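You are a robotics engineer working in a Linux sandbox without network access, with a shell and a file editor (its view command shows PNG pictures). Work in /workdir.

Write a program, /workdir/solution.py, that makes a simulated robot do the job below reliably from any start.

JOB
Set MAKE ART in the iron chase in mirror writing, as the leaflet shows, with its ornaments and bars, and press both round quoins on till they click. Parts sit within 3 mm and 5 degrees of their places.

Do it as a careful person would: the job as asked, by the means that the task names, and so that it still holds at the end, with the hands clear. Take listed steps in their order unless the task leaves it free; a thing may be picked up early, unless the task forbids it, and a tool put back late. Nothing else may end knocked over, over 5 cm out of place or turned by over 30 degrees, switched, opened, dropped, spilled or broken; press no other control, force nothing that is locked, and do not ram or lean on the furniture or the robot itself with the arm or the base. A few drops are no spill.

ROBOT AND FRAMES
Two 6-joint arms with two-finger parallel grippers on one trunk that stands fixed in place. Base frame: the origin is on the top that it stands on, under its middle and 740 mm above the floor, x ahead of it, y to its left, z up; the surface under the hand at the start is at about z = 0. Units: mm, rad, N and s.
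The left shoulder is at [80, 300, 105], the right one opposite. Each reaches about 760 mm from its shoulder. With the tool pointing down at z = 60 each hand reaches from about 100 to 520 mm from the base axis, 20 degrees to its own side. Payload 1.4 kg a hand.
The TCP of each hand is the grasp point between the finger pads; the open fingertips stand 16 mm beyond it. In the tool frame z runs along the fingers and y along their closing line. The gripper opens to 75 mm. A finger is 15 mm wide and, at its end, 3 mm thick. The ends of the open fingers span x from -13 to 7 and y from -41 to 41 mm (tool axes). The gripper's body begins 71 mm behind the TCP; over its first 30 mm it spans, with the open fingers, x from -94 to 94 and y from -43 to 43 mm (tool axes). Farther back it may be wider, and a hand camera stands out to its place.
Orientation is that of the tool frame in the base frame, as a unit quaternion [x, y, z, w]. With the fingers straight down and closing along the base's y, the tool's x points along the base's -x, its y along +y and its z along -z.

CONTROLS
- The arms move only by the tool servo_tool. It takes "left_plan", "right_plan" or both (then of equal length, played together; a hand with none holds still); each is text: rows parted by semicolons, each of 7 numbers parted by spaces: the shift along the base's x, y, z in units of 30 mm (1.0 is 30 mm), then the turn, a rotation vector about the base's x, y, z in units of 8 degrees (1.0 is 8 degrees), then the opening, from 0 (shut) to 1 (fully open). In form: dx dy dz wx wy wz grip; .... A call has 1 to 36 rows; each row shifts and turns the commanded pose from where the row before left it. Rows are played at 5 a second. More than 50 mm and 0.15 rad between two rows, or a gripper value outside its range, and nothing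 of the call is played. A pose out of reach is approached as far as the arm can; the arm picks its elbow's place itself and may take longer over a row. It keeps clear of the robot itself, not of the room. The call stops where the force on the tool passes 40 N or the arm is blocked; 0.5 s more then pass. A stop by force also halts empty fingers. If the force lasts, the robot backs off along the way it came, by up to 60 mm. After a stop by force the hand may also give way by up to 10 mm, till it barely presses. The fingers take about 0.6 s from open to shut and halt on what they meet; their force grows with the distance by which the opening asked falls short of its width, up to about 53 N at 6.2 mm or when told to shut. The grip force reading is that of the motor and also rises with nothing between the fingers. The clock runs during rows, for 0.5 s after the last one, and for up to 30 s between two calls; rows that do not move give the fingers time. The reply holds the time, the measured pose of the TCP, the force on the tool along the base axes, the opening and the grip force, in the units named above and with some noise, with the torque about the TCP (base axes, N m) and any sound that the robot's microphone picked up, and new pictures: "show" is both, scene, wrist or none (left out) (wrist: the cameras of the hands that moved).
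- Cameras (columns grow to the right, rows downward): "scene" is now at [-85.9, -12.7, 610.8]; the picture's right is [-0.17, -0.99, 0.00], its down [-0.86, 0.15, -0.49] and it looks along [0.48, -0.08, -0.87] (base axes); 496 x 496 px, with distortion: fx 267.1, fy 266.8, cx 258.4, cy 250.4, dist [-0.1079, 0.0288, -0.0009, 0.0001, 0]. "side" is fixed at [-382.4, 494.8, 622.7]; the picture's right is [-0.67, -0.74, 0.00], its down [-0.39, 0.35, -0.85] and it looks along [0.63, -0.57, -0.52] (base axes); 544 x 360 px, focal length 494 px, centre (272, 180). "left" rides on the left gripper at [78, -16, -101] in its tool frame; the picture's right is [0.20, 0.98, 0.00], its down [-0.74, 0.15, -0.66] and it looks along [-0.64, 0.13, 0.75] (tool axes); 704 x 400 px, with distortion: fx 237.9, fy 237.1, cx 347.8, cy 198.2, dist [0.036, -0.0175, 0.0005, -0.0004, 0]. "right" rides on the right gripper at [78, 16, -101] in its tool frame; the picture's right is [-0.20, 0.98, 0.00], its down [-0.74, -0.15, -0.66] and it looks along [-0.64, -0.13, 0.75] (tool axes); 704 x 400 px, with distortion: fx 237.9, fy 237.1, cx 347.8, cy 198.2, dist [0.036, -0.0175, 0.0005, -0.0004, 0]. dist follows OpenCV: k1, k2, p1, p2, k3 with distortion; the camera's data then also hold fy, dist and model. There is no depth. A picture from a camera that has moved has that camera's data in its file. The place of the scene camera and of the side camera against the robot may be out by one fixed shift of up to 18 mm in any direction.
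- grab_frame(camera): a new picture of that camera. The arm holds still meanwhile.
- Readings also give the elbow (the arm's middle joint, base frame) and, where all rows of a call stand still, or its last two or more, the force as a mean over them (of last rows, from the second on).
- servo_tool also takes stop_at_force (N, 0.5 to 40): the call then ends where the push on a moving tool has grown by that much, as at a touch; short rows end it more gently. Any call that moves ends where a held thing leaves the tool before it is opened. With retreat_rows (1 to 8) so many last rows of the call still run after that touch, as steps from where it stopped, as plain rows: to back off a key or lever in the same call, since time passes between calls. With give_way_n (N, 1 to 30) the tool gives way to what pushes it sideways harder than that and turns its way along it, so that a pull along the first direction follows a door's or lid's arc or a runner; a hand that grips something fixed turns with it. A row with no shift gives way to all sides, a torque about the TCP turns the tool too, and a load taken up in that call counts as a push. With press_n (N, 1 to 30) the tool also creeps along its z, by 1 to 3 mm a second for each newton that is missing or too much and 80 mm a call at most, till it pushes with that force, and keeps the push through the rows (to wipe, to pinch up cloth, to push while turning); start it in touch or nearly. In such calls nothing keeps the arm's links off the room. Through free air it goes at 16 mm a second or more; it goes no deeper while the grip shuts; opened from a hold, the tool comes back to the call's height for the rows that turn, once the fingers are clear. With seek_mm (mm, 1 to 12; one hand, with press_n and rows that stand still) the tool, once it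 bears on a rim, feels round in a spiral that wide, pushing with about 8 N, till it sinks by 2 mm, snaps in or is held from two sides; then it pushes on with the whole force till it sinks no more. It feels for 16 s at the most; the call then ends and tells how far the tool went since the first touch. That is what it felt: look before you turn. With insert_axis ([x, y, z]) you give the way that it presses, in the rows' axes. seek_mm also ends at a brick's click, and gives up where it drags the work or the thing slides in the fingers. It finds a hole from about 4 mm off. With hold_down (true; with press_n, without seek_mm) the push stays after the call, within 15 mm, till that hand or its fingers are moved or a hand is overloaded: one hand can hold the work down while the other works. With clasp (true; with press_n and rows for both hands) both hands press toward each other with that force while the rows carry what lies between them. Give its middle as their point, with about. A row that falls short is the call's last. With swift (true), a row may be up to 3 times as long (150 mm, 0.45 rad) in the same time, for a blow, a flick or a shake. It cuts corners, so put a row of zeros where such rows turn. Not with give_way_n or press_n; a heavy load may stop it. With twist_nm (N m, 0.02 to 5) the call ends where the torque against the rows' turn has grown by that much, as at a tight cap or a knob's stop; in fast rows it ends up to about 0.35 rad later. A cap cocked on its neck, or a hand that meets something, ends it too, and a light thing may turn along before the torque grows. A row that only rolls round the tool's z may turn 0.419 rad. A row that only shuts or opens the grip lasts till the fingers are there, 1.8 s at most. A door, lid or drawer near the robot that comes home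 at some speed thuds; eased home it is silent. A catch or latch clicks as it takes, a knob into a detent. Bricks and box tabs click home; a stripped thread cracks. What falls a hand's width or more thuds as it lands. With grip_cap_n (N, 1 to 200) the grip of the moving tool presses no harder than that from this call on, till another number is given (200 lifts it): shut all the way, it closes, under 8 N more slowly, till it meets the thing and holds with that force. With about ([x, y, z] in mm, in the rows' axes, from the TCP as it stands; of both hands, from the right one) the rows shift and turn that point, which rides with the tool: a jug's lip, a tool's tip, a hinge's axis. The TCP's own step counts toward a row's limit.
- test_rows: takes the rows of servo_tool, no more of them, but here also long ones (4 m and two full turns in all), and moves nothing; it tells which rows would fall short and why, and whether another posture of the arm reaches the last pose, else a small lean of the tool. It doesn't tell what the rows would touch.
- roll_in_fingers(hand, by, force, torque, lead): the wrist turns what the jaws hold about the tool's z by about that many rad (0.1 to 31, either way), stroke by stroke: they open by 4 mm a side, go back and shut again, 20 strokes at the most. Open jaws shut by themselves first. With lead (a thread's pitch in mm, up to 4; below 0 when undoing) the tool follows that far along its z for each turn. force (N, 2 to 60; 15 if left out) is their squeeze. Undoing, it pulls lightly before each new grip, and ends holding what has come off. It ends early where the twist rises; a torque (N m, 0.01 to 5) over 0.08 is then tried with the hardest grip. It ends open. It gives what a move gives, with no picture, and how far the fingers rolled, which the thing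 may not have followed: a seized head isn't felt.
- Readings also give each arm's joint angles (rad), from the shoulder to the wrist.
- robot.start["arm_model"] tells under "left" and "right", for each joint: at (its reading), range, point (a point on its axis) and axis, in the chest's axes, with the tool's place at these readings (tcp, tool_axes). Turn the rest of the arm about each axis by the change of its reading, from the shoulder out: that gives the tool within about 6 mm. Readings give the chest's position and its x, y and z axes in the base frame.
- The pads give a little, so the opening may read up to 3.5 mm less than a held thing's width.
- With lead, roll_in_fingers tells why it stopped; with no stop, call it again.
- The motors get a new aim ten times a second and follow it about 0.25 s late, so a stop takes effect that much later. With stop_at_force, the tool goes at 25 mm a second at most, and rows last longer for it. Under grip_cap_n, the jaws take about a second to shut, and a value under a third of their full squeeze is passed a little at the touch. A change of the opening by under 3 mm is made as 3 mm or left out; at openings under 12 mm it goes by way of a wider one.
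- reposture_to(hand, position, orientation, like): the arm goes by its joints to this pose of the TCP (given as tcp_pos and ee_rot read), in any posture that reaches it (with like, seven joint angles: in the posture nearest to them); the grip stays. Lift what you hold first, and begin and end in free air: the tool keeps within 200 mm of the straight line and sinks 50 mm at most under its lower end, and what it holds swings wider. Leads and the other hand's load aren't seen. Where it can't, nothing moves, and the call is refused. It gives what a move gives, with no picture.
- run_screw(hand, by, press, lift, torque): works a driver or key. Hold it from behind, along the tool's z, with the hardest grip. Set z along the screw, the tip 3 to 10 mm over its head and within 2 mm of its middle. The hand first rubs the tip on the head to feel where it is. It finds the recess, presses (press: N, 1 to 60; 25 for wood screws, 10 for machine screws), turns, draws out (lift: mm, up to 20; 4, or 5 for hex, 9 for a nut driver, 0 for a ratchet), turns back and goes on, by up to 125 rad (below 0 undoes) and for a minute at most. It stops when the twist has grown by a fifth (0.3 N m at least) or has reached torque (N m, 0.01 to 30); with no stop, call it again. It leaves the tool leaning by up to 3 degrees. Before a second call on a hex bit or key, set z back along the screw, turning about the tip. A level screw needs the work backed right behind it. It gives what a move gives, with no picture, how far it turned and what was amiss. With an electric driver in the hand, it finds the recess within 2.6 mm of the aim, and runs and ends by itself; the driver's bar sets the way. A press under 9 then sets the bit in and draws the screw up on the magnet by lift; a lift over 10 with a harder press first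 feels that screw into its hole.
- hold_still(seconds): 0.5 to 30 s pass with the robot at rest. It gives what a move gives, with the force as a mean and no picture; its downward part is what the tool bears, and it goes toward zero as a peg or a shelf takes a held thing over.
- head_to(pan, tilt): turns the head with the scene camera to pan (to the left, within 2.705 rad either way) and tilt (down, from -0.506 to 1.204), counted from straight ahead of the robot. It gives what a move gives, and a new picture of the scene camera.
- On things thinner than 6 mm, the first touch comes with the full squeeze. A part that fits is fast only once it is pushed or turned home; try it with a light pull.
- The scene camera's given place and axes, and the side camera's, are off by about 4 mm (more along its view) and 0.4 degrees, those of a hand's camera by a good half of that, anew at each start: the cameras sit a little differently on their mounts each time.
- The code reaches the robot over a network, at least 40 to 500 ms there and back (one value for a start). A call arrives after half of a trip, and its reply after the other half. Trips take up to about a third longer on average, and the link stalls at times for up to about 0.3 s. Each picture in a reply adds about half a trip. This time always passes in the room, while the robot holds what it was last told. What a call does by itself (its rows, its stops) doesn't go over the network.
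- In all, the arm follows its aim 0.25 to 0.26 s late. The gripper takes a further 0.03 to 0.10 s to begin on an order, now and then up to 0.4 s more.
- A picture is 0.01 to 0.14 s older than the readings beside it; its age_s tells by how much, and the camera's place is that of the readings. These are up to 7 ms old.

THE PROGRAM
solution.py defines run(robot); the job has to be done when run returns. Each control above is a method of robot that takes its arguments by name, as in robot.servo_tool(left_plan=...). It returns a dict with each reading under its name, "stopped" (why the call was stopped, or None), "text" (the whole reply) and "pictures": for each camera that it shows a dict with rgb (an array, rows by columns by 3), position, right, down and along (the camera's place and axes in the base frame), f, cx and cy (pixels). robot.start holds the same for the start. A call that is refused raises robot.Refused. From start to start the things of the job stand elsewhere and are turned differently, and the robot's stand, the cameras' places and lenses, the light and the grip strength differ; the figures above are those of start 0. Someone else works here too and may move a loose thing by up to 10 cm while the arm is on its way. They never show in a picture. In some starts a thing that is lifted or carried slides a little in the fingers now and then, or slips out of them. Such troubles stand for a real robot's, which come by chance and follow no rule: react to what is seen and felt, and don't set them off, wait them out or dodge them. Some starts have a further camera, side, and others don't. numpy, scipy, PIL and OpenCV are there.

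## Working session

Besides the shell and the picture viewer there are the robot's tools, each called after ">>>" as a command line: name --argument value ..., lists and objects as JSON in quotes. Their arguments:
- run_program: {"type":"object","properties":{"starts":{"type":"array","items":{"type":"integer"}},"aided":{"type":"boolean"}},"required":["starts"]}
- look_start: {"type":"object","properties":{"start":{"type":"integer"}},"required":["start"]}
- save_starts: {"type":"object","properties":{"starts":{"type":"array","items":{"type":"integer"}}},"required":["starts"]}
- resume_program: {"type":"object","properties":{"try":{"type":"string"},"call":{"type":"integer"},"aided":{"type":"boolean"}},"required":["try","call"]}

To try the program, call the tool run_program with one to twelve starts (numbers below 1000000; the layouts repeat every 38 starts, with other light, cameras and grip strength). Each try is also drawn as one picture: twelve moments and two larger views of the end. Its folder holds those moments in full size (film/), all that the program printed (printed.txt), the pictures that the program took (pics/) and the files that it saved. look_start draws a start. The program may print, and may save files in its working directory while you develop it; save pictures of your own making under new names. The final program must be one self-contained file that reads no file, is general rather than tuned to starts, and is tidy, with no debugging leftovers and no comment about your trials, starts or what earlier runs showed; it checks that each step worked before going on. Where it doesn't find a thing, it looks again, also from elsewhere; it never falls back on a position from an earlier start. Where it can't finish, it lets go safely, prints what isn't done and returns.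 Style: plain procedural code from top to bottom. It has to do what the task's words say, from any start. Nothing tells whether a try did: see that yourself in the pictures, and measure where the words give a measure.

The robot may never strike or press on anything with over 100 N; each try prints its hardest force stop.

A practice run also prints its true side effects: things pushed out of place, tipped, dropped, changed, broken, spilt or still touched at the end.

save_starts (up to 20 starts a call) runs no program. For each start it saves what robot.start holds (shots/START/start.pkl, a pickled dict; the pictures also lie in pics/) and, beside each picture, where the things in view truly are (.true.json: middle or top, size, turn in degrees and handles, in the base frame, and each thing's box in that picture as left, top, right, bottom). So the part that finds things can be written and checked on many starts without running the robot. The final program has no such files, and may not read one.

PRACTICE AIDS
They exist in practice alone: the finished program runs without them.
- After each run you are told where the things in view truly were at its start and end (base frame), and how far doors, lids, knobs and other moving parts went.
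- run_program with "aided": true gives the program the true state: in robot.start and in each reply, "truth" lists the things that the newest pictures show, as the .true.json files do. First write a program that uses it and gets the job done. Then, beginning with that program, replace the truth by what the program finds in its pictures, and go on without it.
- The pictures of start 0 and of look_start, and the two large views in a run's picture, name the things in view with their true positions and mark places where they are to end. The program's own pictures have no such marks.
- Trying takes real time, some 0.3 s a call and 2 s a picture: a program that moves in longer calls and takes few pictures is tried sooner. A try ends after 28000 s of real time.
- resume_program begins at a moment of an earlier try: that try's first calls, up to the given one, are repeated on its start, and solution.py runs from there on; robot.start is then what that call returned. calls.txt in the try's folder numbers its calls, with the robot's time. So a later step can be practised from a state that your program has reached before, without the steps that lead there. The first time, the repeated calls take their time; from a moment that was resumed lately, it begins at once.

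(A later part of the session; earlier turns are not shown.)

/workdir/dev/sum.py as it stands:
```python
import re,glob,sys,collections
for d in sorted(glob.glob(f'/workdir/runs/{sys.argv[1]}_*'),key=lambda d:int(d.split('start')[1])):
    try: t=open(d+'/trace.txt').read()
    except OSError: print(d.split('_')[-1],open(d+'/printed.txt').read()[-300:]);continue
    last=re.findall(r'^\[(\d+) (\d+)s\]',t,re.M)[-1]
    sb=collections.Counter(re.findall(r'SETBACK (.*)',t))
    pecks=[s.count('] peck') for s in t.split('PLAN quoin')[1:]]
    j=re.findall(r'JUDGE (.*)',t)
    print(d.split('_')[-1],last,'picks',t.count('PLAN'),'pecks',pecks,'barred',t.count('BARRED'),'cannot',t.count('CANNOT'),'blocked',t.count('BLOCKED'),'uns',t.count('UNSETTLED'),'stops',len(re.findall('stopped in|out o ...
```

>>> run_program --starts '[3098,3136,3174,3079,3081,3088,3089,3104,3107,3070,3076,3090]' --aided true

```text
start 3098: the program ran to its end; ended at 1794 s after 1148 calls; force stops 0; side effects: none; picture: runs/065_start3098/film.png
truly, at the start (base frame, mm): iron chase middle [220.0, -63.0, 8.0], turned -133.0 degrees; letter m block middle [440.0, 357.0, 12.0], turned -72.0 degrees; letter a block middle [481.0, 116.0, 12.0], turned -179.0 degrees; letter k block middle [231.0, 214.0, 12.0], turned 62.0 degrees; letter e block middle [111.0, 77.0, 12.0], turned 45.0 degrees; diamond ornament block middle [471.0, 243.0, 12.0], turned -173.0 degrees; letter a block middle [620.0, 66.0, 12.0], turned -98.0 degrees; letter r block middle [380.0, 21.0, 12.0], turned 4.0 degrees; letter t block middle [314.0, 276.0, 12.0], turned -14.0 degrees; tree ornament block middle [372.0, 159.0, 12.0], turned 172.0 degrees; long spacing bar middle [214.0, -247.0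, 7.0], turned 42.0 degrees; long spacing bar middle [-59.0, -205.0, 7.0], turned -160.0 degrees; side bar middle [313.0, -147.0, 7.0], turned 48.0 degrees; round quoin middle [122.0, -381.0, 10.0], turned 131.0 degrees; round quoin middle [77.0, -144.0, 10.0], turned 8.0 degrees; leaflet middle [429.0, -241.0, 133.0], turned -138.0 degrees
truly, at the end (base frame, mm): iron chase middle [220.0, -63.0, 8.0], turned -133.0 degrees; letter m block middle [208.0, -146.0, 17.0], turned -133.0 degrees; letter a block middle [234.0, -119.0, 17.0], turned -133.0 degrees; letter k block middle [256.0, -95.0, 17.0], turned -133.0 degrees; letter e block middle [277.0, -72.0, 17.0], turned -133.0 degrees; diamond ornament block middle [160.0, -115.0, 17.0], turned 47.0 degrees; letter a block middle [179.0, -96.0, 17.0], turned -133.0 degrees; letter r block middle [201.0, -72.0, 17.0], turned -133.0 degrees; letter t block middle [222.0, -49.0, 17.0], turned -133.0 degrees; tree ornament block middle [240.0, -30.0, 17.0], turned -133.0 degrees; long spacing bar middle [180.0, -53.0, 12.0], turned 47.0 degrees; long spacing bar middle [221.0, -92.0, 12.0], turned -133.0 degrees; side bar middle [268.0, -33.0, 12.0], turned -44.0 degrees; round quoin middle [164.0, -39.0, 15.0], turned 46.0 degrees; round quoin middle [281.0, -17.0, 15.0], turned -4.0 degrees; leaflet middle [429.0, -241.0, 133.0], turned -138.0 degrees
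The form is set and both quoins have clicked.

start 3136: the program ran to its end; ended at 2198 s after 1249 calls; force stops 0; side effects: none; picture: runs/065_start3136/film.png
truly, at the start (base frame, mm): iron chase middle [220.0, -63.0, 8.0], turned -133.0 degrees; letter m block middle [440.0, 357.0, 12.0], turned -72.0 degrees; letter a block middle [481.0, 116.0, 12.0], turned -179.0 degrees; letter k block middle [231.0, 214.0, 12.0], turned 62.0 degrees; letter e block middle [111.0, 77.0, 12.0], turned 45.0 degrees; diamond ornament block middle [471.0, 243.0, 12.0], turned -173.0 degrees; letter a block middle [620.0, 66.0, 12.0], turned -98.0 degrees; letter r block middle [380.0, 21.0, 12.0], turned 4.0 degrees; letter t block middle [314.0, 276.0, 12.0], turned -14.0 degrees; tree ornament block middle [372.0, 159.0, 12.0], turned 172.0 degrees; long spacing bar middle [214.0, -247.0, 7.0], turned 42.0 degrees; long spacing bar middle [-59.0, -205.0, 7.0], turned -160.0 degrees; side bar middle [313.0, -147.0, 7.0], turned 48.0 degrees; round quoin middle [122.0, -381.0, 10.0], turned 131.0 degrees; round quoin middle [77.0, -144.0, 10.0], turned 8.0 degrees; leaflet middle [427.0, -241.0, 133.0], turned -138.0 degrees
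truly, at the end (base frame, mm): iron chase middle [220.0, -63.0, 8.0], turned -133.0 degrees; letter m block middle [208.0, -146.0, 17.0], turned -133.0 degrees; letter a block middle [234.0, -119.0, 17.0], turned -133.0 degrees; letter k block middle [257.0, -95.0, 17.0], turned -133.0 degrees; letter e block middle [277.0, -72.0, 17.0], turned -133.0 degrees; diamond ornament block middle [160.0, -115.0, 17.0], turned 47.0 degrees; letter a block middle [179.0, -96.0, 17.0], turned -133.0 degrees; letter r block middle [201.0, -72.0, 17.0], turned -133.0 degrees; letter t block middle [223.0, -49.0, 17.0], turned -133.0 degrees; tree ornament block middle [240.0, -31.0, 17.0], turned -133.0 degrees; long spacing bar middle [181.0, -53.0, 12.0], turned 47.0 degrees; long spacing bar middle [221.0, -92.0, 12.0], turned -133.0 degrees; side bar middle [268.0, -33.0, 12.0], turned -44.0 degrees; round quoin middle [164.0, -39.0, 15.0], turned -100.0 degrees; round quoin middle [281.0, -17.0, 15.0], turned 67.0 degrees; leaflet middle [427.0, -241.0, 133.0], turned -138.0 degrees
Trying again: lost sight of the long bar
The form is set and both quoins have clicked.

start 3174: the program ran to its end; ended at 2207 s after 1178 calls; force stops 0; side effects: none; picture: runs/065_start3174/film.png
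truly, at the start (base frame, mm): iron chase middle [220.0, -63.0, 8.0], turned -133.0 degrees; letter m block middle [440.0, 357.0, 12.0], turned -72.0 degrees; letter a block middle [481.0, 116.0, 12.0], turned -179.0 degrees; letter k block middle [231.0, 214.0, 12.0], turned 62.0 degrees; letter e block middle [111.0, 77.0, 12.0], turned 45.0 degrees; diamond ornament block middle [471.0, 243.0, 12.0], turned -173.0 degrees; letter a block middle [620.0, 66.0, 12.0], turned -98.0 degrees; letter r block middle [380.0, 21.0, 12.0], turned 4.0 degrees; letter t block middle [314.0, 276.0, 12.0], turned -14.0 degrees; tree ornament block middle [372.0, 159.0, 12.0], turned 172.0 degrees; long spacing bar middle [214.0, -247.0, 7.0], turned 42.0 degrees; long spacing bar middle [-59.0, -205.0, 7.0], turned -160.0 degrees; side bar middle [313.0, -147.0, 7.0], turned 48.0 degrees; round quoin middle [122.0, -381.0, 10.0], turned 131.0 degrees; round quoin middle [77.0, -144.0, 10.0], turned 8.0 degrees; leaflet middle [431.0, -240.0, 133.0], turned -138.0 degrees
truly, at the end (base frame, mm): iron chase middle [220.0, -63.0, 8.0], turned -133.0 degrees; letter m block middle [208.0, -146.0, 17.0], turned -133.0 degrees; letter a block middle [234.0, -119.0, 17.0], turned -133.0 degrees; letter k block middle [257.0, -95.0, 17.0], turned -133.0 degrees; letter e block middle [277.0, -72.0, 17.0], turned -133.0 degrees; diamond ornament block middle [160.0, -115.0, 17.0], turned -133.0 degrees; letter a block middle [179.0, -96.0, 17.0], turned -133.0 degrees; letter r block middle [201.0, -72.0, 17.0], turned -133.0 degrees; letter t block middle [222.0, -49.0, 17.0], turned -133.0 degrees; tree ornament block middle [239.0, -31.0, 17.0], turned -133.0 degrees; long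 spacing bar middle [180.0, -53.0, 12.0], turned 47.0 degrees; long spacing bar middle [221.0, -92.0, 12.0], turned -133.0 degrees; side bar middle [267.0, -32.0, 12.0], turned -44.0 degrees; round quoin middle [164.0, -39.0, 15.0], turned 65.0 degrees; round quoin middle [281.0, -17.0, 15.0], turned -137.0 degrees; leaflet middle [431.0, -240.0, 133.0], turned -138.0 degrees
The form is set and both quoins have clicked.

start 3079: the program ran to its end; ended at 1455 s after 787 calls; force stops 0; side effects: none; picture: runs/065_start3079/film.png
truly, at the start (base frame, mm): iron chase middle [323.0, 288.0, 8.0], turned 89.0 degrees; letter m block middle [355.0, 531.0, 12.0], turned -114.0 degrees; letter a block middle [421.0, 672.0, 12.0], turned -171.0 degrees; letter k block middle [163.0, 510.0, 12.0], turned -175.0 degrees; letter e block middle [276.0, 587.0, 12.0], turned 7.0 degrees; letter a block middle [394.0, 436.0, 12.0], turned -175.0 degrees; letter r block middle [190.0, 334.0, 12.0], turned 120.0 degrees; letter t block middle [304.0, 470.0, 12.0], turned 104.0 degrees; tree ornament block middle [439.0, 527.0, 12.0], turned 153.0 degrees; long spacing bar middle [399.0, -37.0, 7.0], turned 136.0 degrees; long spacing bar middle [196.0, 108.0, 7.0], turned -79.0 degrees; side bar middle [387.0, 93.0, 7.0], turned -102.0 degrees; round quoin middle [174.0, 257.0, 10.0], turned 129.0 degrees; round quoin middle [85.0, -45.0, 10.0], turned 158.0 degrees
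truly, at the end (base frame, mm): iron chase middle [323.0, 288.0, 8.0], turned 89.0 degrees; letter m block middle [275.0, 358.0, 17.0], turned 89.0 degrees; letter a block middle [331.0, 340.0, 17.0], turned 89.0 degrees; letter k block middle [274.0, 287.0, 17.0], turned 89.0 degrees; letter e block middle [273.0, 256.0, 17.0], turned 89.0 degrees; diamond ornament block middle [331.0, 367.0, 17.0], turned 89.0 degrees; letter a block middle [275.0, 321.0, 17.0], turned 89.0 degrees; letter r block middle [330.0, 307.0, 17.0], turned 89.0 degrees; letter t block middle [330.0, 276.0, 17.0], turned 89.0 degrees; tree ornament block middle [329.0, 251.0, 17.0], turned 89.0 degrees; long spacing bar middle [358.0, 308.0, 12.0], turned 89.0 degrees; long spacing bar middle [302.0, 309.0, 12.0], turned -91.0 degrees; side bar middle [308.0, 234.0, 12.0], turned -1.0 degrees; round quoin middle [380.0, 307.0, 15.0], turned 116.0 degrees; round quoin middle [308.0, 213.0, 15.0], turned 56.0 degrees; leaflet middle [586.0, 294.0, 133.0], turned -90.0 degrees
The form is set and both quoins have clicked.

start 3081: the program ran to its end; ended at 1630 s after 891 calls; force stops 0; side effects: none; picture: runs/065_start3081/film.png
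truly, at the start (base frame, mm): iron chase middle [313.0, 120.0, 8.0], turned -6.0 degrees; letter m block middle [133.0, 421.0, 12.0], turned 54.0 degrees; letter a block middle [322.0, 306.0, 12.0], turned 92.0 degrees; letter k block middle [389.0, 465.0, 12.0], turned 143.0 degrees; letter e block middle [487.0, 182.0, 12.0], turned -19.0 degrees; diamond ornament block middle [150.0, 329.0, 12.0], turned 103.0 degrees; letter a block middle [530.0, 404.0, 12.0], turned 66.0 degrees; letter r block middle [93.0, 112.0, 12.0], turned -9.0 degrees; letter t block middle [314.0, 485.0, 12.0], turned -51.0 degrees; tree ornament block middle [477.0, 20.0, 12.0], turned 25.0 degrees; long spacing bar middle [138.0, -153.0, 7.0], turned -107.0 degrees; long spacing bar middle [416.0, -290.0, 7.0], turned 154.0 degrees; side bar middle [291.0, -71.0, 7.0], turned -163.0 degrees; round quoin middle [450.0, -125.0, 10.0], turned 109.0 degrees; round quoin middle [471.0, -56.0, 10.0], turned 78.0 degrees; leaflet middle [647.0, 65.0, 133.0], turned -91.0 degrees
truly, at the end (base frame, mm): iron chase middle [313.0, 120.0, 8.0], turned -6.0 degrees; letter m block middle [386.0, 161.0, 17.0], turned -6.0 degrees; letter a block middle [349.0, 165.0, 17.0], turned -6.0 degrees; letter k block middle [316.0, 169.0, 17.0], turned -6.0 degrees; letter e block middle [286.0, 172.0, 17.0], turned -6.0 degrees; diamond ornament block middle [390.0, 104.0, 17.0], turned -6.0 degrees; letter a block middle [364.0, 107.0, 17.0], turned -6.0 degrees; letter r block middle [331.0, 111.0, 17.0], turned -6.0 degrees; letter t block middle [300.0, 114.0, 17.0], turned -6.0 degrees; tree ornament block middle [275.0, 117.0, 17.0], turned -6.0 degrees; long spacing bar middle [335.0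, 138.0, 12.0], turned -6.0 degrees; long spacing bar middle [329.0, 83.0, 12.0], turned 174.0 degrees; side bar middle [260.0, 139.0, 12.0], turned -96.0 degrees; round quoin middle [239.0, 141.0, 15.0], turned 166.0 degrees; round quoin middle [327.0, 61.0, 15.0], turned 89.0 degrees
Trying again: lost sight of the diamond
Trying again: the quoin slipped out of the fingers
The form is set and both quoins have clicked.

start 3088: the program ran to its end; ended at 1770 s after 909 calls; force stops 0; side effects: none; picture: runs/065_start3088/film.png
truly, at the start (base frame, mm): iron chase middle [403.0, -132.0, 8.0], turned -81.0 degrees; letter m block middle [274.0, 257.0, 12.0], turned 58.0 degrees; letter a block middle [423.0, 60.0, 12.0], turned 121.0 degrees; letter k block middle [258.0, 179.0, 12.0], turned 154.0 degrees; letter e block middle [304.0, 69.0, 12.0], turned 23.0 degrees; diamond ornament block middle [147.0, -63.0, 12.0], turned 67.0 degrees; letter a block middle [261.0, -47.0, 12.0], turned -126.0 degrees; letter r block middle [230.0, -260.0, 12.0], turned 83.0 degrees; letter t block middle [345.0, 139.0, 12.0], turned 108.0 degrees; tree ornament block middle [480.0, 164.0, 12.0], turned -43.0 degrees; long spacing bar middle [305.0, -486.0, 7.0], turned -65.0 degrees; long spacing bar middle [427.0, -328.0, 7.0], turned -33.0 degrees; side bar middle [128.0, -159.0, 7.0], turned 88.0 degrees; round quoin middle [205.0, -103.0, 10.0], turned -94.0 degrees; round quoin middle [407.0, -437.0, 10.0], turned -96.0 degrees; leaflet middle [625.0, -177.0, 133.0], turned -91.0 degrees
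truly, at the end (base frame, mm): iron chase middle [403.0, -132.0, 8.0], turned -81.0 degrees; letter m block middle [462.0, -192.0, 17.0], turned -81.0 degrees; letter a block middle [404.0, -185.0, 17.0], turned -81.0 degrees; letter k block middle [451.0, -123.0, 17.0], turned -81.0 degrees; letter e block middle [446.0, -92.0, 17.0], turned -81.0 degrees; diamond ornament block middle [408.0, -211.0, 17.0], turned -81.0 degrees; letter a block middle [456.0, -156.0, 17.0], turned -81.0 degrees; letter r block middle [399.0, -152.0, 17.0], turned -81.0 degrees; letter t block middle [394.0, -122.0, 17.0], turned -81.0 degrees; tree ornament block middle [390.0, -97.0, 17.0], turned -81.0 degrees; long spacing bar middle [427.0, -149.0, 12.0], turned -81.0 degrees; long spacing bar middle [371.0, -158.0, 12.0], turned 99.0 degrees; side bar middle [409.0, -76.0, 12.0], turned 8.0 degrees; round quoin middle [350.0, -161.0, 15.0], turned 112.0 degrees; round quoin middle [405.0, -55.0, 15.0], turned 63.0 degrees
Trying again: lost sight of the T
The form is set and both quoins have clicked.

start 3089: the program ran to its end; ended at 1769 s after 1064 calls; force stops 0; side effects: none; picture: runs/065_start3089/film.png
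truly, at the start (base frame, mm): iron chase middle [320.0, 36.0, 8.0], turned -135.0 degrees; letter m block middle [348.0, 232.0, 12.0], turned 28.0 degrees; letter a block middle [485.0, 282.0, 12.0], turned 43.0 degrees; letter k block middle [519.0, 227.0, 12.0], turned -11.0 degrees; letter e block middle [553.0, 164.0, 12.0], turned 64.0 degrees; diamond ornament block middle [401.0, 183.0, 12.0], turned 2.0 degrees; letter a block middle [501.0, 377.0, 12.0], turned 65.0 degrees; letter r block middle [258.0, 203.0, 12.0], turned -121.0 degrees; letter t block middle [669.0, 292.0, 12.0], turned 103.0 degrees; tree ornament block middle [615.0, 122.0, 12.0], turned 56.0 degrees; long spacing bar middle [57.0, -75.0, 7.0], turned -112.0 degrees; long spacing bar middle [141.0, -150.0, 7.0], turned -110.0 degrees; side bar middle [221.0, -318.0, 7.0], turned -28.0 degrees; round quoin middle [223.0, -241.0, 10.0], turned 120.0 degrees; round quoin middle [351.0, -104.0, 10.0], turned 33.0 degrees; leaflet middle [525.0, -139.0, 133.0], turned -129.0 degrees
truly, at the end (base frame, mm): iron chase middle [247.0, 24.0, 8.0], turned -135.0 degrees; letter m block middle [233.0, -60.0, 17.0], turned -135.0 degrees; letter a block middle [205.0, -8.0, 17.0], turned -135.0 degrees; letter k block middle [283.0, -10.0, 17.0], turned -135.0 degrees; letter e block middle [305.0, 12.0, 17.0], turned -135.0 degrees; diamond ornament block middle [187.0, -27.0, 17.0], turned -135.0 degrees; letter a block middle [260.0, -33.0, 17.0], turned -135.0 degrees; letter r block middle [229.0, 15.0, 17.0], turned -135.0 degrees; letter t block middle [250.0, 37.0, 17.0], turned -135.0 degrees; tree ornament block middle [268.0, 55.0, 17.0], turned -135.0 degrees; long spacing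 bar middle [208.0, 34.0, 12.0], turned -135.0 degrees; long spacing bar middle [247.0, -6.0, 12.0], turned -135.0 degrees; side bar middle [296.0, 52.0, 12.0], turned -45.0 degrees; round quoin middle [193.0, 49.0, 15.0], turned 126.0 degrees; round quoin middle [310.0, 67.0, 15.0], turned -55.0 degrees; leaflet middle [525.0, -139.0, 133.0], turned -129.0 degrees
Trying again: something lies beside the long bar
The form is set and both quoins have clicked.

start 3104: the program ran to its end; ended at 1587 s after 797 calls; force stops 0; side effects: none; picture: runs/065_start3104/film.png
truly, at the start (base frame, mm): iron chase middle [349.0, -40.0, 8.0], turned -90.0 degrees; letter m block middle [486.0, -157.0, 12.0], turned -140.0 degrees; letter a block middle [372.0, 306.0, 12.0], turned -52.0 degrees; letter k block middle [249.0, 183.0, 12.0], turned -101.0 degrees; letter e block middle [312.0, 400.0, 12.0], turned -143.0 degrees; diamond ornament block middle [111.0, 172.0, 12.0], turned 179.0 degrees; letter a block middle [405.0, 206.0, 12.0], turned -80.0 degrees; letter r block middle [247.0, 98.0, 12.0], turned 83.0 degrees; letter t block middle [147.0, -13.0, 12.0], turned -4.0 degrees; tree ornament block middle [500.0, 313.0, 12.0], turned 11.0 degrees; long spacing bar middle [337.0, -426.0, 7.0], turned -18.0 degrees; long spacing bar middle [163.0, -82.0, 7.0], turned 161.0 degrees; side bar middle [287.0, -275.0, 7.0], turned 122.0 degrees; round quoin middle [495.0, -284.0, 10.0], turned -58.0 degrees; round quoin middle [270.0, -183.0, 10.0], turned 55.0 degrees; ink tin middle [699.0, 320.0, 28.0], turned 0.0 degrees
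truly, at the end (base frame, mm): iron chase middle [349.0, -40.0, 8.0], turned -90.0 degrees; letter m block middle [398.0, -109.0, 17.0], turned -90.0 degrees; letter a block middle [398.0, -72.0, 17.0], turned -90.0 degrees; letter k block middle [398.0, -38.0, 17.0], turned -90.0 degrees; letter e block middle [398.0, -8.0, 17.0], turned -90.0 degrees; diamond ornament block middle [342.0, -119.0, 17.0], turned 90.0 degrees; letter a block middle [342.0, -92.0, 17.0], turned -90.0 degrees; letter r block middle [342.0, -59.0, 17.0], turned -90.0 degrees; letter t block middle [342.0, -28.0, 17.0], turned -90.0 degrees; tree ornament block middle [342.0, -3.0, 17.0], turned -90.0 degrees; long spacing bar middle [370.0, -61.0, 12.0], turned 90.0 degrees; long spacing bar middle [314.0, -61.0, 12.0], turned 90.0 degrees; side bar middle [363.0, 14.0, 12.0], turned 180.0 degrees; round quoin middle [292.0, -60.0, 15.0], turned -150.0 degrees; round quoin middle [363.0, 35.0, 15.0], turned 15.0 degrees
Trying again: lost sight of the A
The form is set and both quoins have clicked.

start 3107: the program ran to its end; ended at 1608 s after 859 calls; force stops 0; side effects: none; picture: runs/065_start3107/film.png
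truly, at the start (base frame, mm): iron chase middle [305.0, -94.0, 8.0], turned -90.0 degrees; letter m block middle [79.0, -126.0, 12.0], turned -57.0 degrees; letter a block middle [372.0, 67.0, 12.0], turned 160.0 degrees; letter k block middle [129.0, -42.0, 12.0], turned -70.0 degrees; letter e block middle [153.0, 311.0, 12.0], turned -16.0 degrees; diamond ornament block middle [257.0, 78.0, 12.0], turned 173.0 degrees; letter a block middle [368.0, 184.0, 12.0], turned -75.0 degrees; letter r block middle [133.0, 168.0, 12.0], turned -86.0 degrees; letter t block middle [318.0, 325.0, 12.0], turned 75.0 degrees; tree ornament block middle [294.0, 221.0, 12.0], turned -31.0 degrees; long spacing bar middle [405.0, -225.0, 7.0], turned 5.0 degrees; long spacing bar middle [173.0, -339.0, 7.0], turned -76.0 degrees; side bar middle [362.0, -291.0, 7.0], turned -152.0 degrees; round quoin middle [163.0, -176.0, 10.0], turned -60.0 degrees; round quoin middle [310.0, -449.0, 10.0], turned 150.0 degrees; ink tin middle [634.0, 370.0, 28.0], turned 0.0 degrees
truly, at the end (base frame, mm): iron chase middle [306.0, -94.0, 8.0], turned -90.0 degrees; letter m block middle [354.0, -163.0, 17.0], turned -90.0 degrees; letter a block middle [354.0, -126.0, 17.0], turned -90.0 degrees; letter k block middle [354.0, -92.0, 17.0], turned -90.0 degrees; letter e block middle [354.0, -62.0, 17.0], turned -90.0 degrees; diamond ornament block middle [298.0, -173.0, 17.0], turned 90.0 degrees; letter a block middle [298.0, -146.0, 17.0], turned -90.0 degrees; letter r block middle [298.0, -113.0, 17.0], turned -90.0 degrees; letter t block middle [298.0, -82.0, 17.0], turned -90.0 degrees; tree ornament block middle [298.0, -58.0, 17.0], turned -90.0 degrees; long spacing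 bar middle [326.0, -115.0, 12.0], turned 90.0 degrees; long spacing bar middle [270.0, -114.0, 12.0], turned 90.0 degrees; side bar middle [320.0, -40.0, 12.0], turned 179.0 degrees; round quoin middle [319.0, -19.0, 15.0], turned -124.0 degrees; round quoin middle [249.0, -115.0, 15.0], turned 85.0 degrees; ink tin middle [634.0, 370.0, 28.0], turned 0.0 degrees
The form is set and both quoins have clicked.

start 3070: the program ran to its end; ended at 1852 s after 817 calls; force stops 0; side effects: none; picture: runs/065_start3070/film.png
truly, at the start (base frame, mm): iron chase middle [367.0, 66.0, 8.0], turned -91.0 degrees; letter m block middle [346.0, 521.0, 12.0], turned 154.0 degrees; letter k block middle [193.0, 28.0, 12.0], turned -65.0 degrees; letter e block middle [487.0, 501.0, 12.0], turned 63.0 degrees; diamond ornament block middle [216.0, 123.0, 12.0], turned 169.0 degrees; letter a block middle [362.0, 336.0, 12.0], turned 102.0 degrees; letter r block middle [493.0, -17.0, 12.0], turned 131.0 degrees; letter t block middle [225.0, 203.0, 12.0], turned 27.0 degrees; tree ornament block middle [455.0, 311.0, 12.0], turned -141.0 degrees; long spacing bar middle [447.0, -105.0, 7.0], turned -26.0 degrees; long spacing bar middle [249.0, -95.0, 7.0], turned 94.0 degrees; side bar middle [407.0, -284.0, 7.0], turned 41.0 degrees; round quoin middle [345.0, -140.0, 10.0], turned -78.0 degrees; round quoin middle [422.0, -193.0, 10.0], turned 48.0 degrees; ink tin middle [699.0, 420.0, 28.0], turned 0.0 degrees; leaflet middle [639.0, -19.0, 133.0], turned -89.0 degrees
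truly, at the end (base frame, mm): iron chase middle [367.0, 66.0, 8.0], turned -91.0 degrees; letter m block middle [415.0, -3.0, 17.0], turned -91.0 degrees; letter a block middle [359.0, 14.0, 17.0], turned -91.0 degrees; letter k block middle [416.0, 67.0, 17.0], turned -91.0 degrees; letter e block middle [416.0, 98.0, 17.0], turned -91.0 degrees; diamond ornament block middle [359.0, -13.0, 17.0], turned -91.0 degrees; letter a block middle [415.0, 34.0, 17.0], turned -91.0 degrees; letter r block middle [359.0, 47.0, 17.0], turned -91.0 degrees; letter t block middle [360.0, 78.0, 17.0], turned -91.0 degrees; tree ornament block middle [360.0, 103.0, 17.0], turned -91.0 degrees; long spacing bar middle [331.0, 46.0, 12.0], turned 89.0 degrees; long spacing bar middle [387.0, 45.0, 12.0], turned 89.0 degrees; side bar middle [382.0, 120.0, 12.0], turned -1.0 degrees; round quoin middle [381.0, 141.0, 15.0], turned -107.0 degrees; round quoin middle [310.0, 46.0, 15.0], turned 130.0 degrees
Trying again: lost sight of the side bar
The form is set and both quoins have clicked.

start 3076: the program ran to its end; ended at 1703 s after 835 calls; force stops 0; side effects: none; picture: runs/065_start3076/film.png
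truly, at the start (base frame, mm): iron chase middle [376.0, -269.0, 8.0], turned -7.0 degrees; letter m block middle [114.0, 96.0, 12.0], turned -156.0 degrees; letter a block middle [274.0, 136.0, 12.0], turned -148.0 degrees; letter k block middle [175.0, -46.0, 12.0], turned 44.0 degrees; letter e block middle [176.0, 53.0, 12.0], turned -15.0 degrees; diamond ornament block middle [141.0, -238.0, 12.0], turned 50.0 degrees; letter a block middle [400.0, 55.0, 12.0], turned -59.0 degrees; letter r block middle [507.0, -114.0, 12.0], turned -154.0 degrees; letter t block middle [429.0, -70.0, 12.0], turned -61.0 degrees; tree ornament block middle [289.0, -55.0, 12.0], turned 69.0 degrees; long spacing bar middle [440.0, -560.0, 7.0], turned -166.0 degrees; long spacing bar middle [163.0, -364.0, 7.0], turned -92.0 degrees; side bar middle [514.0, -432.0, 7.0], turned -92.0 degrees; round quoin middle [359.0, -403.0, 10.0], turned -34.0 degrees; round quoin middle [245.0, -400.0, 10.0], turned 108.0 degrees; ink tin middle [684.0, 220.0, 28.0], turned 0.0 degrees
truly, at the end (base frame, mm): iron chase middle [433.0, -261.0, 8.0], turned -7.0 degrees; letter m block middle [507.0, -221.0, 17.0], turned -7.0 degrees; letter a block middle [484.0, -274.0, 17.0], turned -7.0 degrees; letter k block middle [437.0, -212.0, 17.0], turned -7.0 degrees; letter e block middle [407.0, -209.0, 17.0], turned -7.0 degrees; diamond ornament block middle [511.0, -278.0, 17.0], turned -7.0 degrees; letter a block middle [470.0, -216.0, 17.0], turned -7.0 degrees; letter r block middle [451.0, -270.0, 17.0], turned -7.0 degrees; letter t block middle [421.0, -267.0, 17.0], turned -7.0 degrees; tree ornament block middle [396.0, -264.0, 17.0], turned -7.0 degrees; long spacing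 bar middle [456.0, -243.0, 12.0], turned 173.0 degrees; long spacing bar middle [449.0, -298.0, 12.0], turned -7.0 degrees; side bar middle [381.0, -240.0, 12.0], turned -97.0 degrees; round quoin middle [447.0, -320.0, 15.0], turned -19.0 degrees; round quoin middle [360.0, -238.0, 15.0], turned 26.0 degrees
Trying again: something lies beside the diamond
Trying again: the fingers met something beside the diamond
The form is set and both quoins have clicked.

start 3090: the program ran to its end; ended at 1608 s after 881 calls; force stops 0; side effects: none; picture: runs/065_start3090/film.png
truly, at the start (base frame, mm): iron chase middle [338.0, -131.0, 8.0], turned -94.0 degrees; letter m block middle [369.0, 94.0, 12.0], turned -148.0 degrees; letter a block middle [566.0, 111.0, 12.0], turned 179.0 degrees; letter k block middle [559.0, -5.0, 12.0], turned 36.0 degrees; letter e block middle [195.0, 285.0, 12.0], turned -32.0 degrees; diamond ornament block middle [301.0, 49.0, 12.0], turned 15.0 degrees; letter a block middle [323.0, 172.0, 12.0], turned 179.0 degrees; letter r block middle [250.0, 189.0, 12.0], turned -61.0 degrees; letter t block middle [107.0, 25.0, 12.0], turned 93.0 degrees; tree ornament block middle [480.0, -102.0, 12.0], turned 91.0 degrees; long spacing bar middle [315.0, -345.0, 7.0], turned -161.0 degrees; long spacing bar middle [277.0, -273.0, 7.0], turned 180.0 degrees; side bar middle [137.0, -122.0, 7.0], turned 88.0 degrees; round quoin middle [196.0, -419.0, 10.0], turned -126.0 degrees; round quoin middle [419.0, -394.0, 10.0], turned -122.0 degrees; leaflet middle [644.0, -271.0, 133.0], turned -96.0 degrees
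truly, at the end (base frame, mm): iron chase middle [338.0, -131.0, 8.0], turned -94.0 degrees; letter m block middle [382.0, -203.0, 17.0], turned -94.0 degrees; letter a block middle [327.0, -183.0, 17.0], turned -94.0 degrees; letter k block middle [387.0, -133.0, 17.0], turned -94.0 degrees; letter e block middle [389.0, -102.0, 17.0], turned -94.0 degrees; diamond ornament block middle [326.0, -209.0, 17.0], turned 86.0 degrees; letter a block middle [385.0, -166.0, 17.0], turned -94.0 degrees; letter r block middle [329.0, -150.0, 17.0], turned -94.0 degrees; letter t block middle [331.0, -119.0, 17.0], turned -94.0 degrees; tree ornament block middle [333.0, -94.0, 17.0], turned -94.0 degrees; long spacing bar middle [357.0, -153.0, 12.0], turned -94.0 degrees; long spacing bar middle [301.0, -149.0, 12.0], turned -94.0 degrees; side bar middle [356.0, -77.0, 12.0], turned -5.0 degrees; round quoin middle [280.0, -148.0, 15.0], turned 164.0 degrees; round quoin middle [357.0, -57.0, 15.0], turned -121.0 degrees; leaflet middle [644.0, -271.0, 133.0], turned -96.0 degrees
The form is set and both quoins have clicked.
```

```bash
cd /workdir; python3 dev/sum.py 065; for s in 3089 3076; do echo == $s; grep "SETBACK\|STATE\|PLAN\|heard\|fit chase" runs/065_start$s/trace.txt | head -40 | cut -c1-210; done
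```

```text
start3070 ('817', '1852') picks 17 pecks [1, 1] barred 0 cannot 0 blocked 0 uns 0 stops 0 thud 0 {'lost sight of the side bar': 1} worst 1.53 []
start3076 ('835', '1703') picks 18 pecks [1, 1] barred 1 cannot 2 blocked 0 uns 1 stops 1 thud 0 {'something lies beside the diamond': 1, 'the fingers met something beside the diamond': 1} worst 1.34 []
start3079 ('787', '1455') picks 14 pecks [1, 1] barred 0 cannot 1 blocked 0 uns 0 stops 0 thud 0 {} worst 0.85 []
start3081 ('891', '1630') picks 17 pecks [1, 0, 1] barred 0 cannot 2 blocked 0 uns 1 stops 1 thud 0 {'lost sight of the diamond': 1, 'the quoin slipped out of the fingers': 1} worst 1.46 []
start3088 ('909', '1770') picks 18 pecks [1, 1] barred 0 cannot 0 blocked 0 uns 0 stops 0 thud 0 {'lost sight of the T': 1} worst 1.22 []
start3089 ('1064', '1769') picks 18 pecks [1, 1] barred 0 cannot 0 blocked 0 uns 1 stops 0 thud 0 {'something lies beside the long bar': 1} worst 1.19 []
start3090 ('881', '1608') picks 18 pecks [1, 1] barred 0 cannot 0 blocked 0 uns 1 stops 0 thud 0 {} worst 1.19 []
start3098 ('1148', '1793') picks 17 pecks [1, 0, 1] barred 0 cannot 11 blocked 0 uns 0 stops 0 thud 0 {} worst 1.3 []
start3104 ('797', '1587') picks 16 pecks [1, 1] barred 0 cannot 2 blocked 0 uns 0 stops 0 thud 0 {'lost sight of the A': 1} worst 0.94 []
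start3107 ('859', '1608') picks 16 pecks [1, 1] barred 0 cannot 2 blocked 0 uns 0 stops 0 thud 0 {} worst 1.7 []
start3136 ('1249', '2198') picks 18 pecks [1, 0, 1] barred 0 cannot 13 blocked 0 uns 0 stops 0 thud 0 {'lost sight of the long bar': 1} worst 1.3 []
start3174 ('1178', '2206') picks 16 pecks [1, 0, 1] barred 0 cannot 12 blocked 0 uns 0 stops 0 thud 0 {} worst 1.58 []
== 3089
[11 13s]  fit chase share 0.99 480 d [ -5.72   7.06  10.25   0.56  -4.11 -12.69] sd [0.8  0.71 1.5  5.02 4.59 3.32] at [320.66  33.27  10.25] 45.32
[19 25s]  fit chase share 0.96 402 d [ 16.78  28.3   10.28  48.66 -70.25  34.9 ] sd [0.14 0.12 0.22 6.45 2.47 1.49] at [313.34  63.84  10.28] 47.32
[21 30s]  fit chase share 0.97 310 d [ 2.69  0.34 -1.32  8.22 -4.28  2.86] sd [0.13 0.1  0.17 2.96 3.09 1.82] at [318.73  30.86  -1.32] 45.47
[23 37s]  fit chase share 0.97 308 d [-0.87  0.91 -0.59  6.3  -0.1   0.89] sd [0.12 0.09 0.14 2.3  2.74 1.51] at [308.37  33.99  -0.59] 45.16
[25 42s]  fit chase share 0.02 8 d [-0.    0.07  0.   -0.02 -0.06 -0.03] sd [0.87 0.54 0.7  4.95 4.79 3.52] at [307.13  35.27   0.  ] 45.04
[30 52s]  fit chase share 0.98 472 d [ 1.37 -1.01  0.28  1.5  -0.99 20.63] sd [0.55 0.51 1.23 4.99 4.62 3.17] at [234.29  22.86   0.28] 45.0
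[35 62s]  fit chase share 1.0 270 d [ 1.88  0.8  -0.58  0.78 -1.88 -1.27] sd [0.28 0.15 0.26 3.45 3.47 2.32] at [235.15  24.76  -0.58] 44.93
[37 68s]  fit chase share 0.95 301 d [-2.52 -0.65 -1.02 -1.13  0.66  1.13] sd [0.11 0.1  0.14 2.75 1.92 1.34] at [230.8   23.09  -1.02] 45.03
[45 81s]  fit chase share 0.99 412 d [  3.79 -17.32   2.64 -23.04  14.69  25.43] sd [0.17 0.1  0.21 2.93 5.84 1.49] at [245.75  16.34   2.64] 46.35
[47 86s]  fit chase share 0.99 300 d [-2.01 -1.68 -1.14 -0.03 -4.45  0.26] sd [0.13 0.09 0.16 3.12 2.68 1.44] at [234.13  21.04  -1.14] 44.54
[51 93s]  fit chase share 0.95 284 d [ 0.78 -0.75  0.53 -1.51 -0.08 -0.1 ] sd [0.22 0.09 0.18 3.46 2.81 1.52] at [237.34  23.04   0.53] 44.27
[55 99s]  fit chase share 0.99 407 d [-0.13 -0.08  0.62  2.95 -0.48 -0.41] sd [0.11 0.08 0.12 1.59 2.17 0.96] at [236.31  22.43   0.62] 44.27
[59 104s]  fit chase share 0.99 374 d [-0.38  0.84 -1.56  2.86  0.71  0.52] sd [0.11 0.1  0.16 2.17 2.8  1.33] at [235.6   22.76  -1.56] 44.32
[59 104s] STATE 0 M
[95 164s] PLAN M left 0.0 42 62 0.02 None
[106 187s]  fit chase share 0.98 166 d [-0.09  0.75  1.22 -0.17 -0.69 -1.19] sd [0.24 0.14 0.22 3.92 3.44 2.07] at [237.13  21.11   1.22] -135.72
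[109 190s]  fit chase share 0.99 166 d [-0.09  0.84  0.19  1.3  -0.49  0.68] sd [0.24 0.14 0.2  3.85 3.25 2.03] at [237.5   20.28   0.19] -135.6
[124 207s] STATE 0 M
[126 210s]  fit chase share 0.99 196 d [ 0.43 -0.12  0.4   0.31 -1.12 -0.48] sd [0.18 0.14 0.24 3.01 3.25 1.76] at [236.22  20.4    0.4 ] -135.62
[132 216s]  fit chase share 0.99 201 d [ 0.23 -0.02 -0.04  1.8  -1.17  1.64] sd [0.18 0.14 0.19 2.97 3.01 1.72] at [236.51  20.46  -0.04] -135.5
[150 238s]  fit chase share 0.99 182 d [ 0.08 -0.07  0.1   1.65  0.09  0.83] sd [0.19 0.15 0.19 3.08 3.17 2.14] at [236.43  20.68   0.1 ] -135.53
[150 238s] STATE 1 A
[153 243s] PLAN A left 0.22 42 62 0.28 None
[164 273s]  fit chase share 0.95 178 d [ 0.    0.18 -0.15  0.67 -1.72  0.31] sd [0.41 0.11 0.16 3.7  2.92 2.13] at [236.58  20.55  -0.15] -135.52
[166 276s]  fit chase share 0.98 179 d [-0.45  0.18 -0.26  1.02 -0.25 -1.73] sd [0.41 0.12 0.14 3.6  2.66 1.93] at [236.92  20.85  -0.26] -135.62
[172 288s] STATE 1 A
[174 290s]  fit chase share 0.98 195 d [ 0.22  0.18  0.47 -0.16 -2.32  0.34] sd [0.31 0.1  0.15 3.11 2.59 1.64] at [236.5   20.51   0.47] -135.54
[178 300s]  fit chase share 0.89 272 d [ 0.7   0.35 -0.95  0.81 -0.49 -1.15] sd [0.08 0.1  0.12 3.12 1.99 1.22] at [236.34  19.94  -0.95] -135.62
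[194 319s]  fit chase share 0.86 230 d [ 0.57  0.56 -0.38  2.4  -1.85  0.07] sd [0.08 0.14 0.12 3.03 1.51 1.67] at [236.79  19.46  -0.38] -135.6
[194 319s] STATE 2 K
[198 325s] PLAN K left 0.22 42 62 0.47 None
[208 349s]  fit chase share 0.97 198 d [-0.37 -0.31 -0.56 -0.15 -0.32 -1.55] sd [0.5  0.12 0.17 3.34 2.3  1.66] at [236.91  20.1   -0.56] -135.69
[210 351s]  fit chase share 0.96 192 d [-0.41 -0.19 -0.49  0.85  0.58  0.3 ] sd [0.52 0.13 0.14 3.33 2.18 1.6 ] at [237.02  20.26  -0.49] -135.63
[216 364s] STATE 2 K
[218 367s]  fit chase share 0.96 207 d [-0.02  0.1   0.25  0.57 -2.41  0.12] sd [0.43 0.12 0.13 3.59 2.11 1.39] at [237.02  19.89   0.25] -135.63
[222 376s]  fit chase share 1.0 233 d [ 0.16 -0.   -0.93  1.91 -0.26  0.85] sd [0.43 0.12 0.14 3.42 2.23 1.45] at [236.83  19.83  -0.93] -135.58
[231 394s]  fit chase share 0.99 201 d [ 0.62  0.43 -0.39  2.21 -0.43 -0.95] sd [0.41 0.12 0.16 3.25 2.66 2.27] at [236.93  19.01  -0.39] -135.68
[231 394s] STATE 3 E
[232 398s] PLAN E left 1.95 28 48 5.13 [400.  80.]
[250 435s] STATE 3 E
== 3076
[11 15s]  fit chase share 0.98 473 d [-10.38   0.57   8.47   2.2   -7.71  44.86] sd [1.4  0.64 1.69 5.35 4.02 4.32] at [ 378.48 -261.82    8.47] -6.29
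[18 28s]  fit chase share 0.96 466 d [ -3.22 -11.29   9.44 -28.39  12.74  -3.11] sd [0.31 0.46 0.39 2.06 2.09 1.77] at [ 373.63 -273.38    9.44] -6.47
[22 34s]  fit chase share 0.94 405 d [-0.81 -1.74  4.02 -5.97 -4.47 -3.05] sd [0.54 0.14 0.23 2.39 1.42 1.86] at [ 378.78 -267.42    4.02] -6.5
[26 40s]  fit chase share 0.92 381 d [-2.    1.36 -0.23 -5.72 -2.09 -1.28] sd [0.18 0.4  0.17 1.53 2.1  2.58] at [ 384.43 -262.65   -0.23] -6.65
[28 45s]  fit chase share 0.96 428 d [ 1.66  0.09  1.19 -4.36  3.45  0.86] sd [0.2  0.13 0.16 1.5  1.31 0.96] at [ 385.32 -264.36    1.19] -6.49
[30 50s]  fit chase share 0.96 443 d [-0.14  0.89 -1.06  0.78  6.79  2.03] sd [0.3  0.19 0.24 1.91 1.44 1.45] at [ 383.36 -264.76   -1.06] -6.4
[37 64s]  fit chase share 0.97 341 d [  1.61  -3.12  -1.09 -16.14 -29.24   9.22] sd [0.12 0.13 0.27 7.63 3.71 1.96] at [ 383.86 -269.6    -1.09] -5.96
[39 70s]  fit chase share 0.87 272 d [-1.13  0.77  0.25  7.09 -7.48  4.48] sd [0.15 0.1  0.22 4.01 4.37 1.61] at [ 375.45 -268.7     0.25] -6.76
[41 77s]  fit chase share 0.96 314 d [-1.12 -0.57  0.08  5.75 -8.51 -2.09] sd [0.14 0.09 0.16 2.83 2.89 1.57] at [ 372.92 -271.34    0.08] -7.32
[43 82s]  fit chase share 0.04 12 d [ 0.    0.73 -0.23  0.38 -0.18 -0.36] sd [0.72 0.47 0.65 5.18 5.03 3.57] at [ 372.51 -270.85   -0.23] -7.41
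[47 88s]  fit chase share 1.0 483 d [ -1.04  -3.34  -0.02   2.68  -3.59 -36.75] sd [1.26 0.49 1.35 4.97 3.64 4.05] at [ 429.83 -263.75   -0.02] -7.04
[51 96s]  fit chase share 0.97 282 d [-0.39  1.   -0.13  0.99 -3.81 -7.46] sd [0.16 0.11 0.22 4.27 3.69 1.61] at [ 429.53 -262.56   -0.13] -7.46
[53 102s]  fit chase share 0.98 235 d [-0.41 -3.1   0.19  1.71 -8.26 -5.54] sd [0.23 0.12 0.23 3.28 3.5  1.67] at [ 428.31 -266.38    0.19] -7.67
[53 102s] STATE 0 M
[92 175s] PLAN M right 0.0 40 60 0.47 None
[111 208s]  fit chase share 0.88 290 d [ 0.62  0.97 -0.07  6.82  1.08 -2.39] sd [0.11 0.13 0.21 2.4  2.64 1.2 ] at [ 427.42 -264.41   -0.07] -7.88
[113 212s]  fit chase share 0.9 263 d [ 0.39  0.84 -0.44  6.88  0.5  -1.24] sd [0.12 0.13 0.21 2.61 2.84 1.22] at [ 427.45 -264.25   -0.44] -7.83
[120 227s] STATE 0 M
[122 230s]  fit chase share 0.82 269 d [-0.15  0.1  -0.63  6.19  0.59 -2.34] sd [0.11 0.14 0.19 2.41 2.63 1.2 ] at [ 426.79 -264.85   -0.63] -7.91
[124 234s]  fit chase share 0.9 328 d [ 0.25  0.38 -0.06  5.78 -2.28 -0.53] sd [0.12 0.11 0.14 2.06 2.67 1.07] at [ 426.98 -264.67   -0.06] -7.85
[134 255s]  fit chase share 0.91 289 d [ 0.    0.37 -0.67  5.61  0.67 -2.72] sd [0.14 0.11 0.16 2.03 2.93 1.34] at [ 426.6  -264.63   -0.67] -8.0
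[134 255s] STATE 1 A
[136 262s] PLAN A right 0.87 34 54 0.9 None
[146 287s]  fit chase share 1.0 175 d [ 0.46 -0.21  0.61  1.66 -3.84  0.96] sd [0.2  0.32 0.13 2.96 3.14 2.45] at [ 426.92 -265.01    0.61] -7.93
[148 290s]  fit chase share 0.97 173 d [ 0.07  0.01  0.8   2.12 -3.26  0.72] sd [0.21 0.36 0.11 2.72 3.01 2.31] at [ 426.62 -264.79    0.8 ] -7.95
[155 304s] STATE 1 A
[157 308s]  fit chase share 0.96 166 d [-0.25  0.33 -0.35  1.55 -2.29 -1.03] sd [0.22 0.32 0.13 3.14 3.04 2.49] at [ 426.17 -264.49   -0.35] -8.06
[159 312s]  fit chase share 0.82 170 d [-0.89 -0.36  0.6   0.84 -2.98  2.46] sd [0.18 0.29 0.18 3.5  3.53 2.45] at [ 425.29 -265.03    0.6 ] -7.88
[168 331s]  fit chase share 0.86 170 d [-0.44 -0.17  0.75  0.93 -2.72  4.  ] sd [0.2  0.27 0.17 3.52 3.55 3.02] at [ 425.58 -265.07    0.75] -7.75
[168 331s] STATE 2 K
[171 337s] PLAN K right 0.0 33 53 0.0 None
[190 366s]  fit chase share 0.84 163 d [-0.41  0.14  0.82  1.24 -3.6   1.62] sd [0.16 0.33 0.18 3.26 3.29 2.43] at [ 425.34 -264.87    0.82] -7.68
[192 369s]  fit chase share 0.88 150 d [ 0.31 -0.08  0.58  0.51 -2.75 -2.58] sd [0.15 0.41 0.18 3.18 3.44 2.28] at [ 425.73 -265.22    0.58] -7.88
[198 382s] STATE 2 K
[200 385s]  fit chase share 0.93 180 d [-0.47  0.36 -0.45  0.69 -0.36 -0.63] sd [0.16 0.28 0.18 3.32 3.24 2.28] at [ 424.96 -264.88   -0.45] -7.85
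[202 389s]  fit chase share 0.97 188 d [-0.03  0.54  0.52  2.32 -2.43  0.03] sd [0.12 0.28 0.22 3.39 3.14 2.18] at [ 425.29 -264.68    0.52] -7.82
[211 408s]  fit chase share 0.93 171 d [-0.52  0.35 -0.18  1.24 -0.89 -0.44] sd [0.15 0.3  0.2  3.44 3.33 2.81] at [ 424.56 -264.84   -0.18] -7.87
[211 408s] STATE 3 E
[214 414s] PLAN E right 0.0 42 62 0.0 None
[232 442s]  fit chase share 0.99 286 d [ 0.04 -0.3   0.15 -1.9  -2.33  0.31] sd [0.08 0.11 0.2  3.25 2.01 1.1 ] at [ 424.68 -265.25    0.15] -7.85
```

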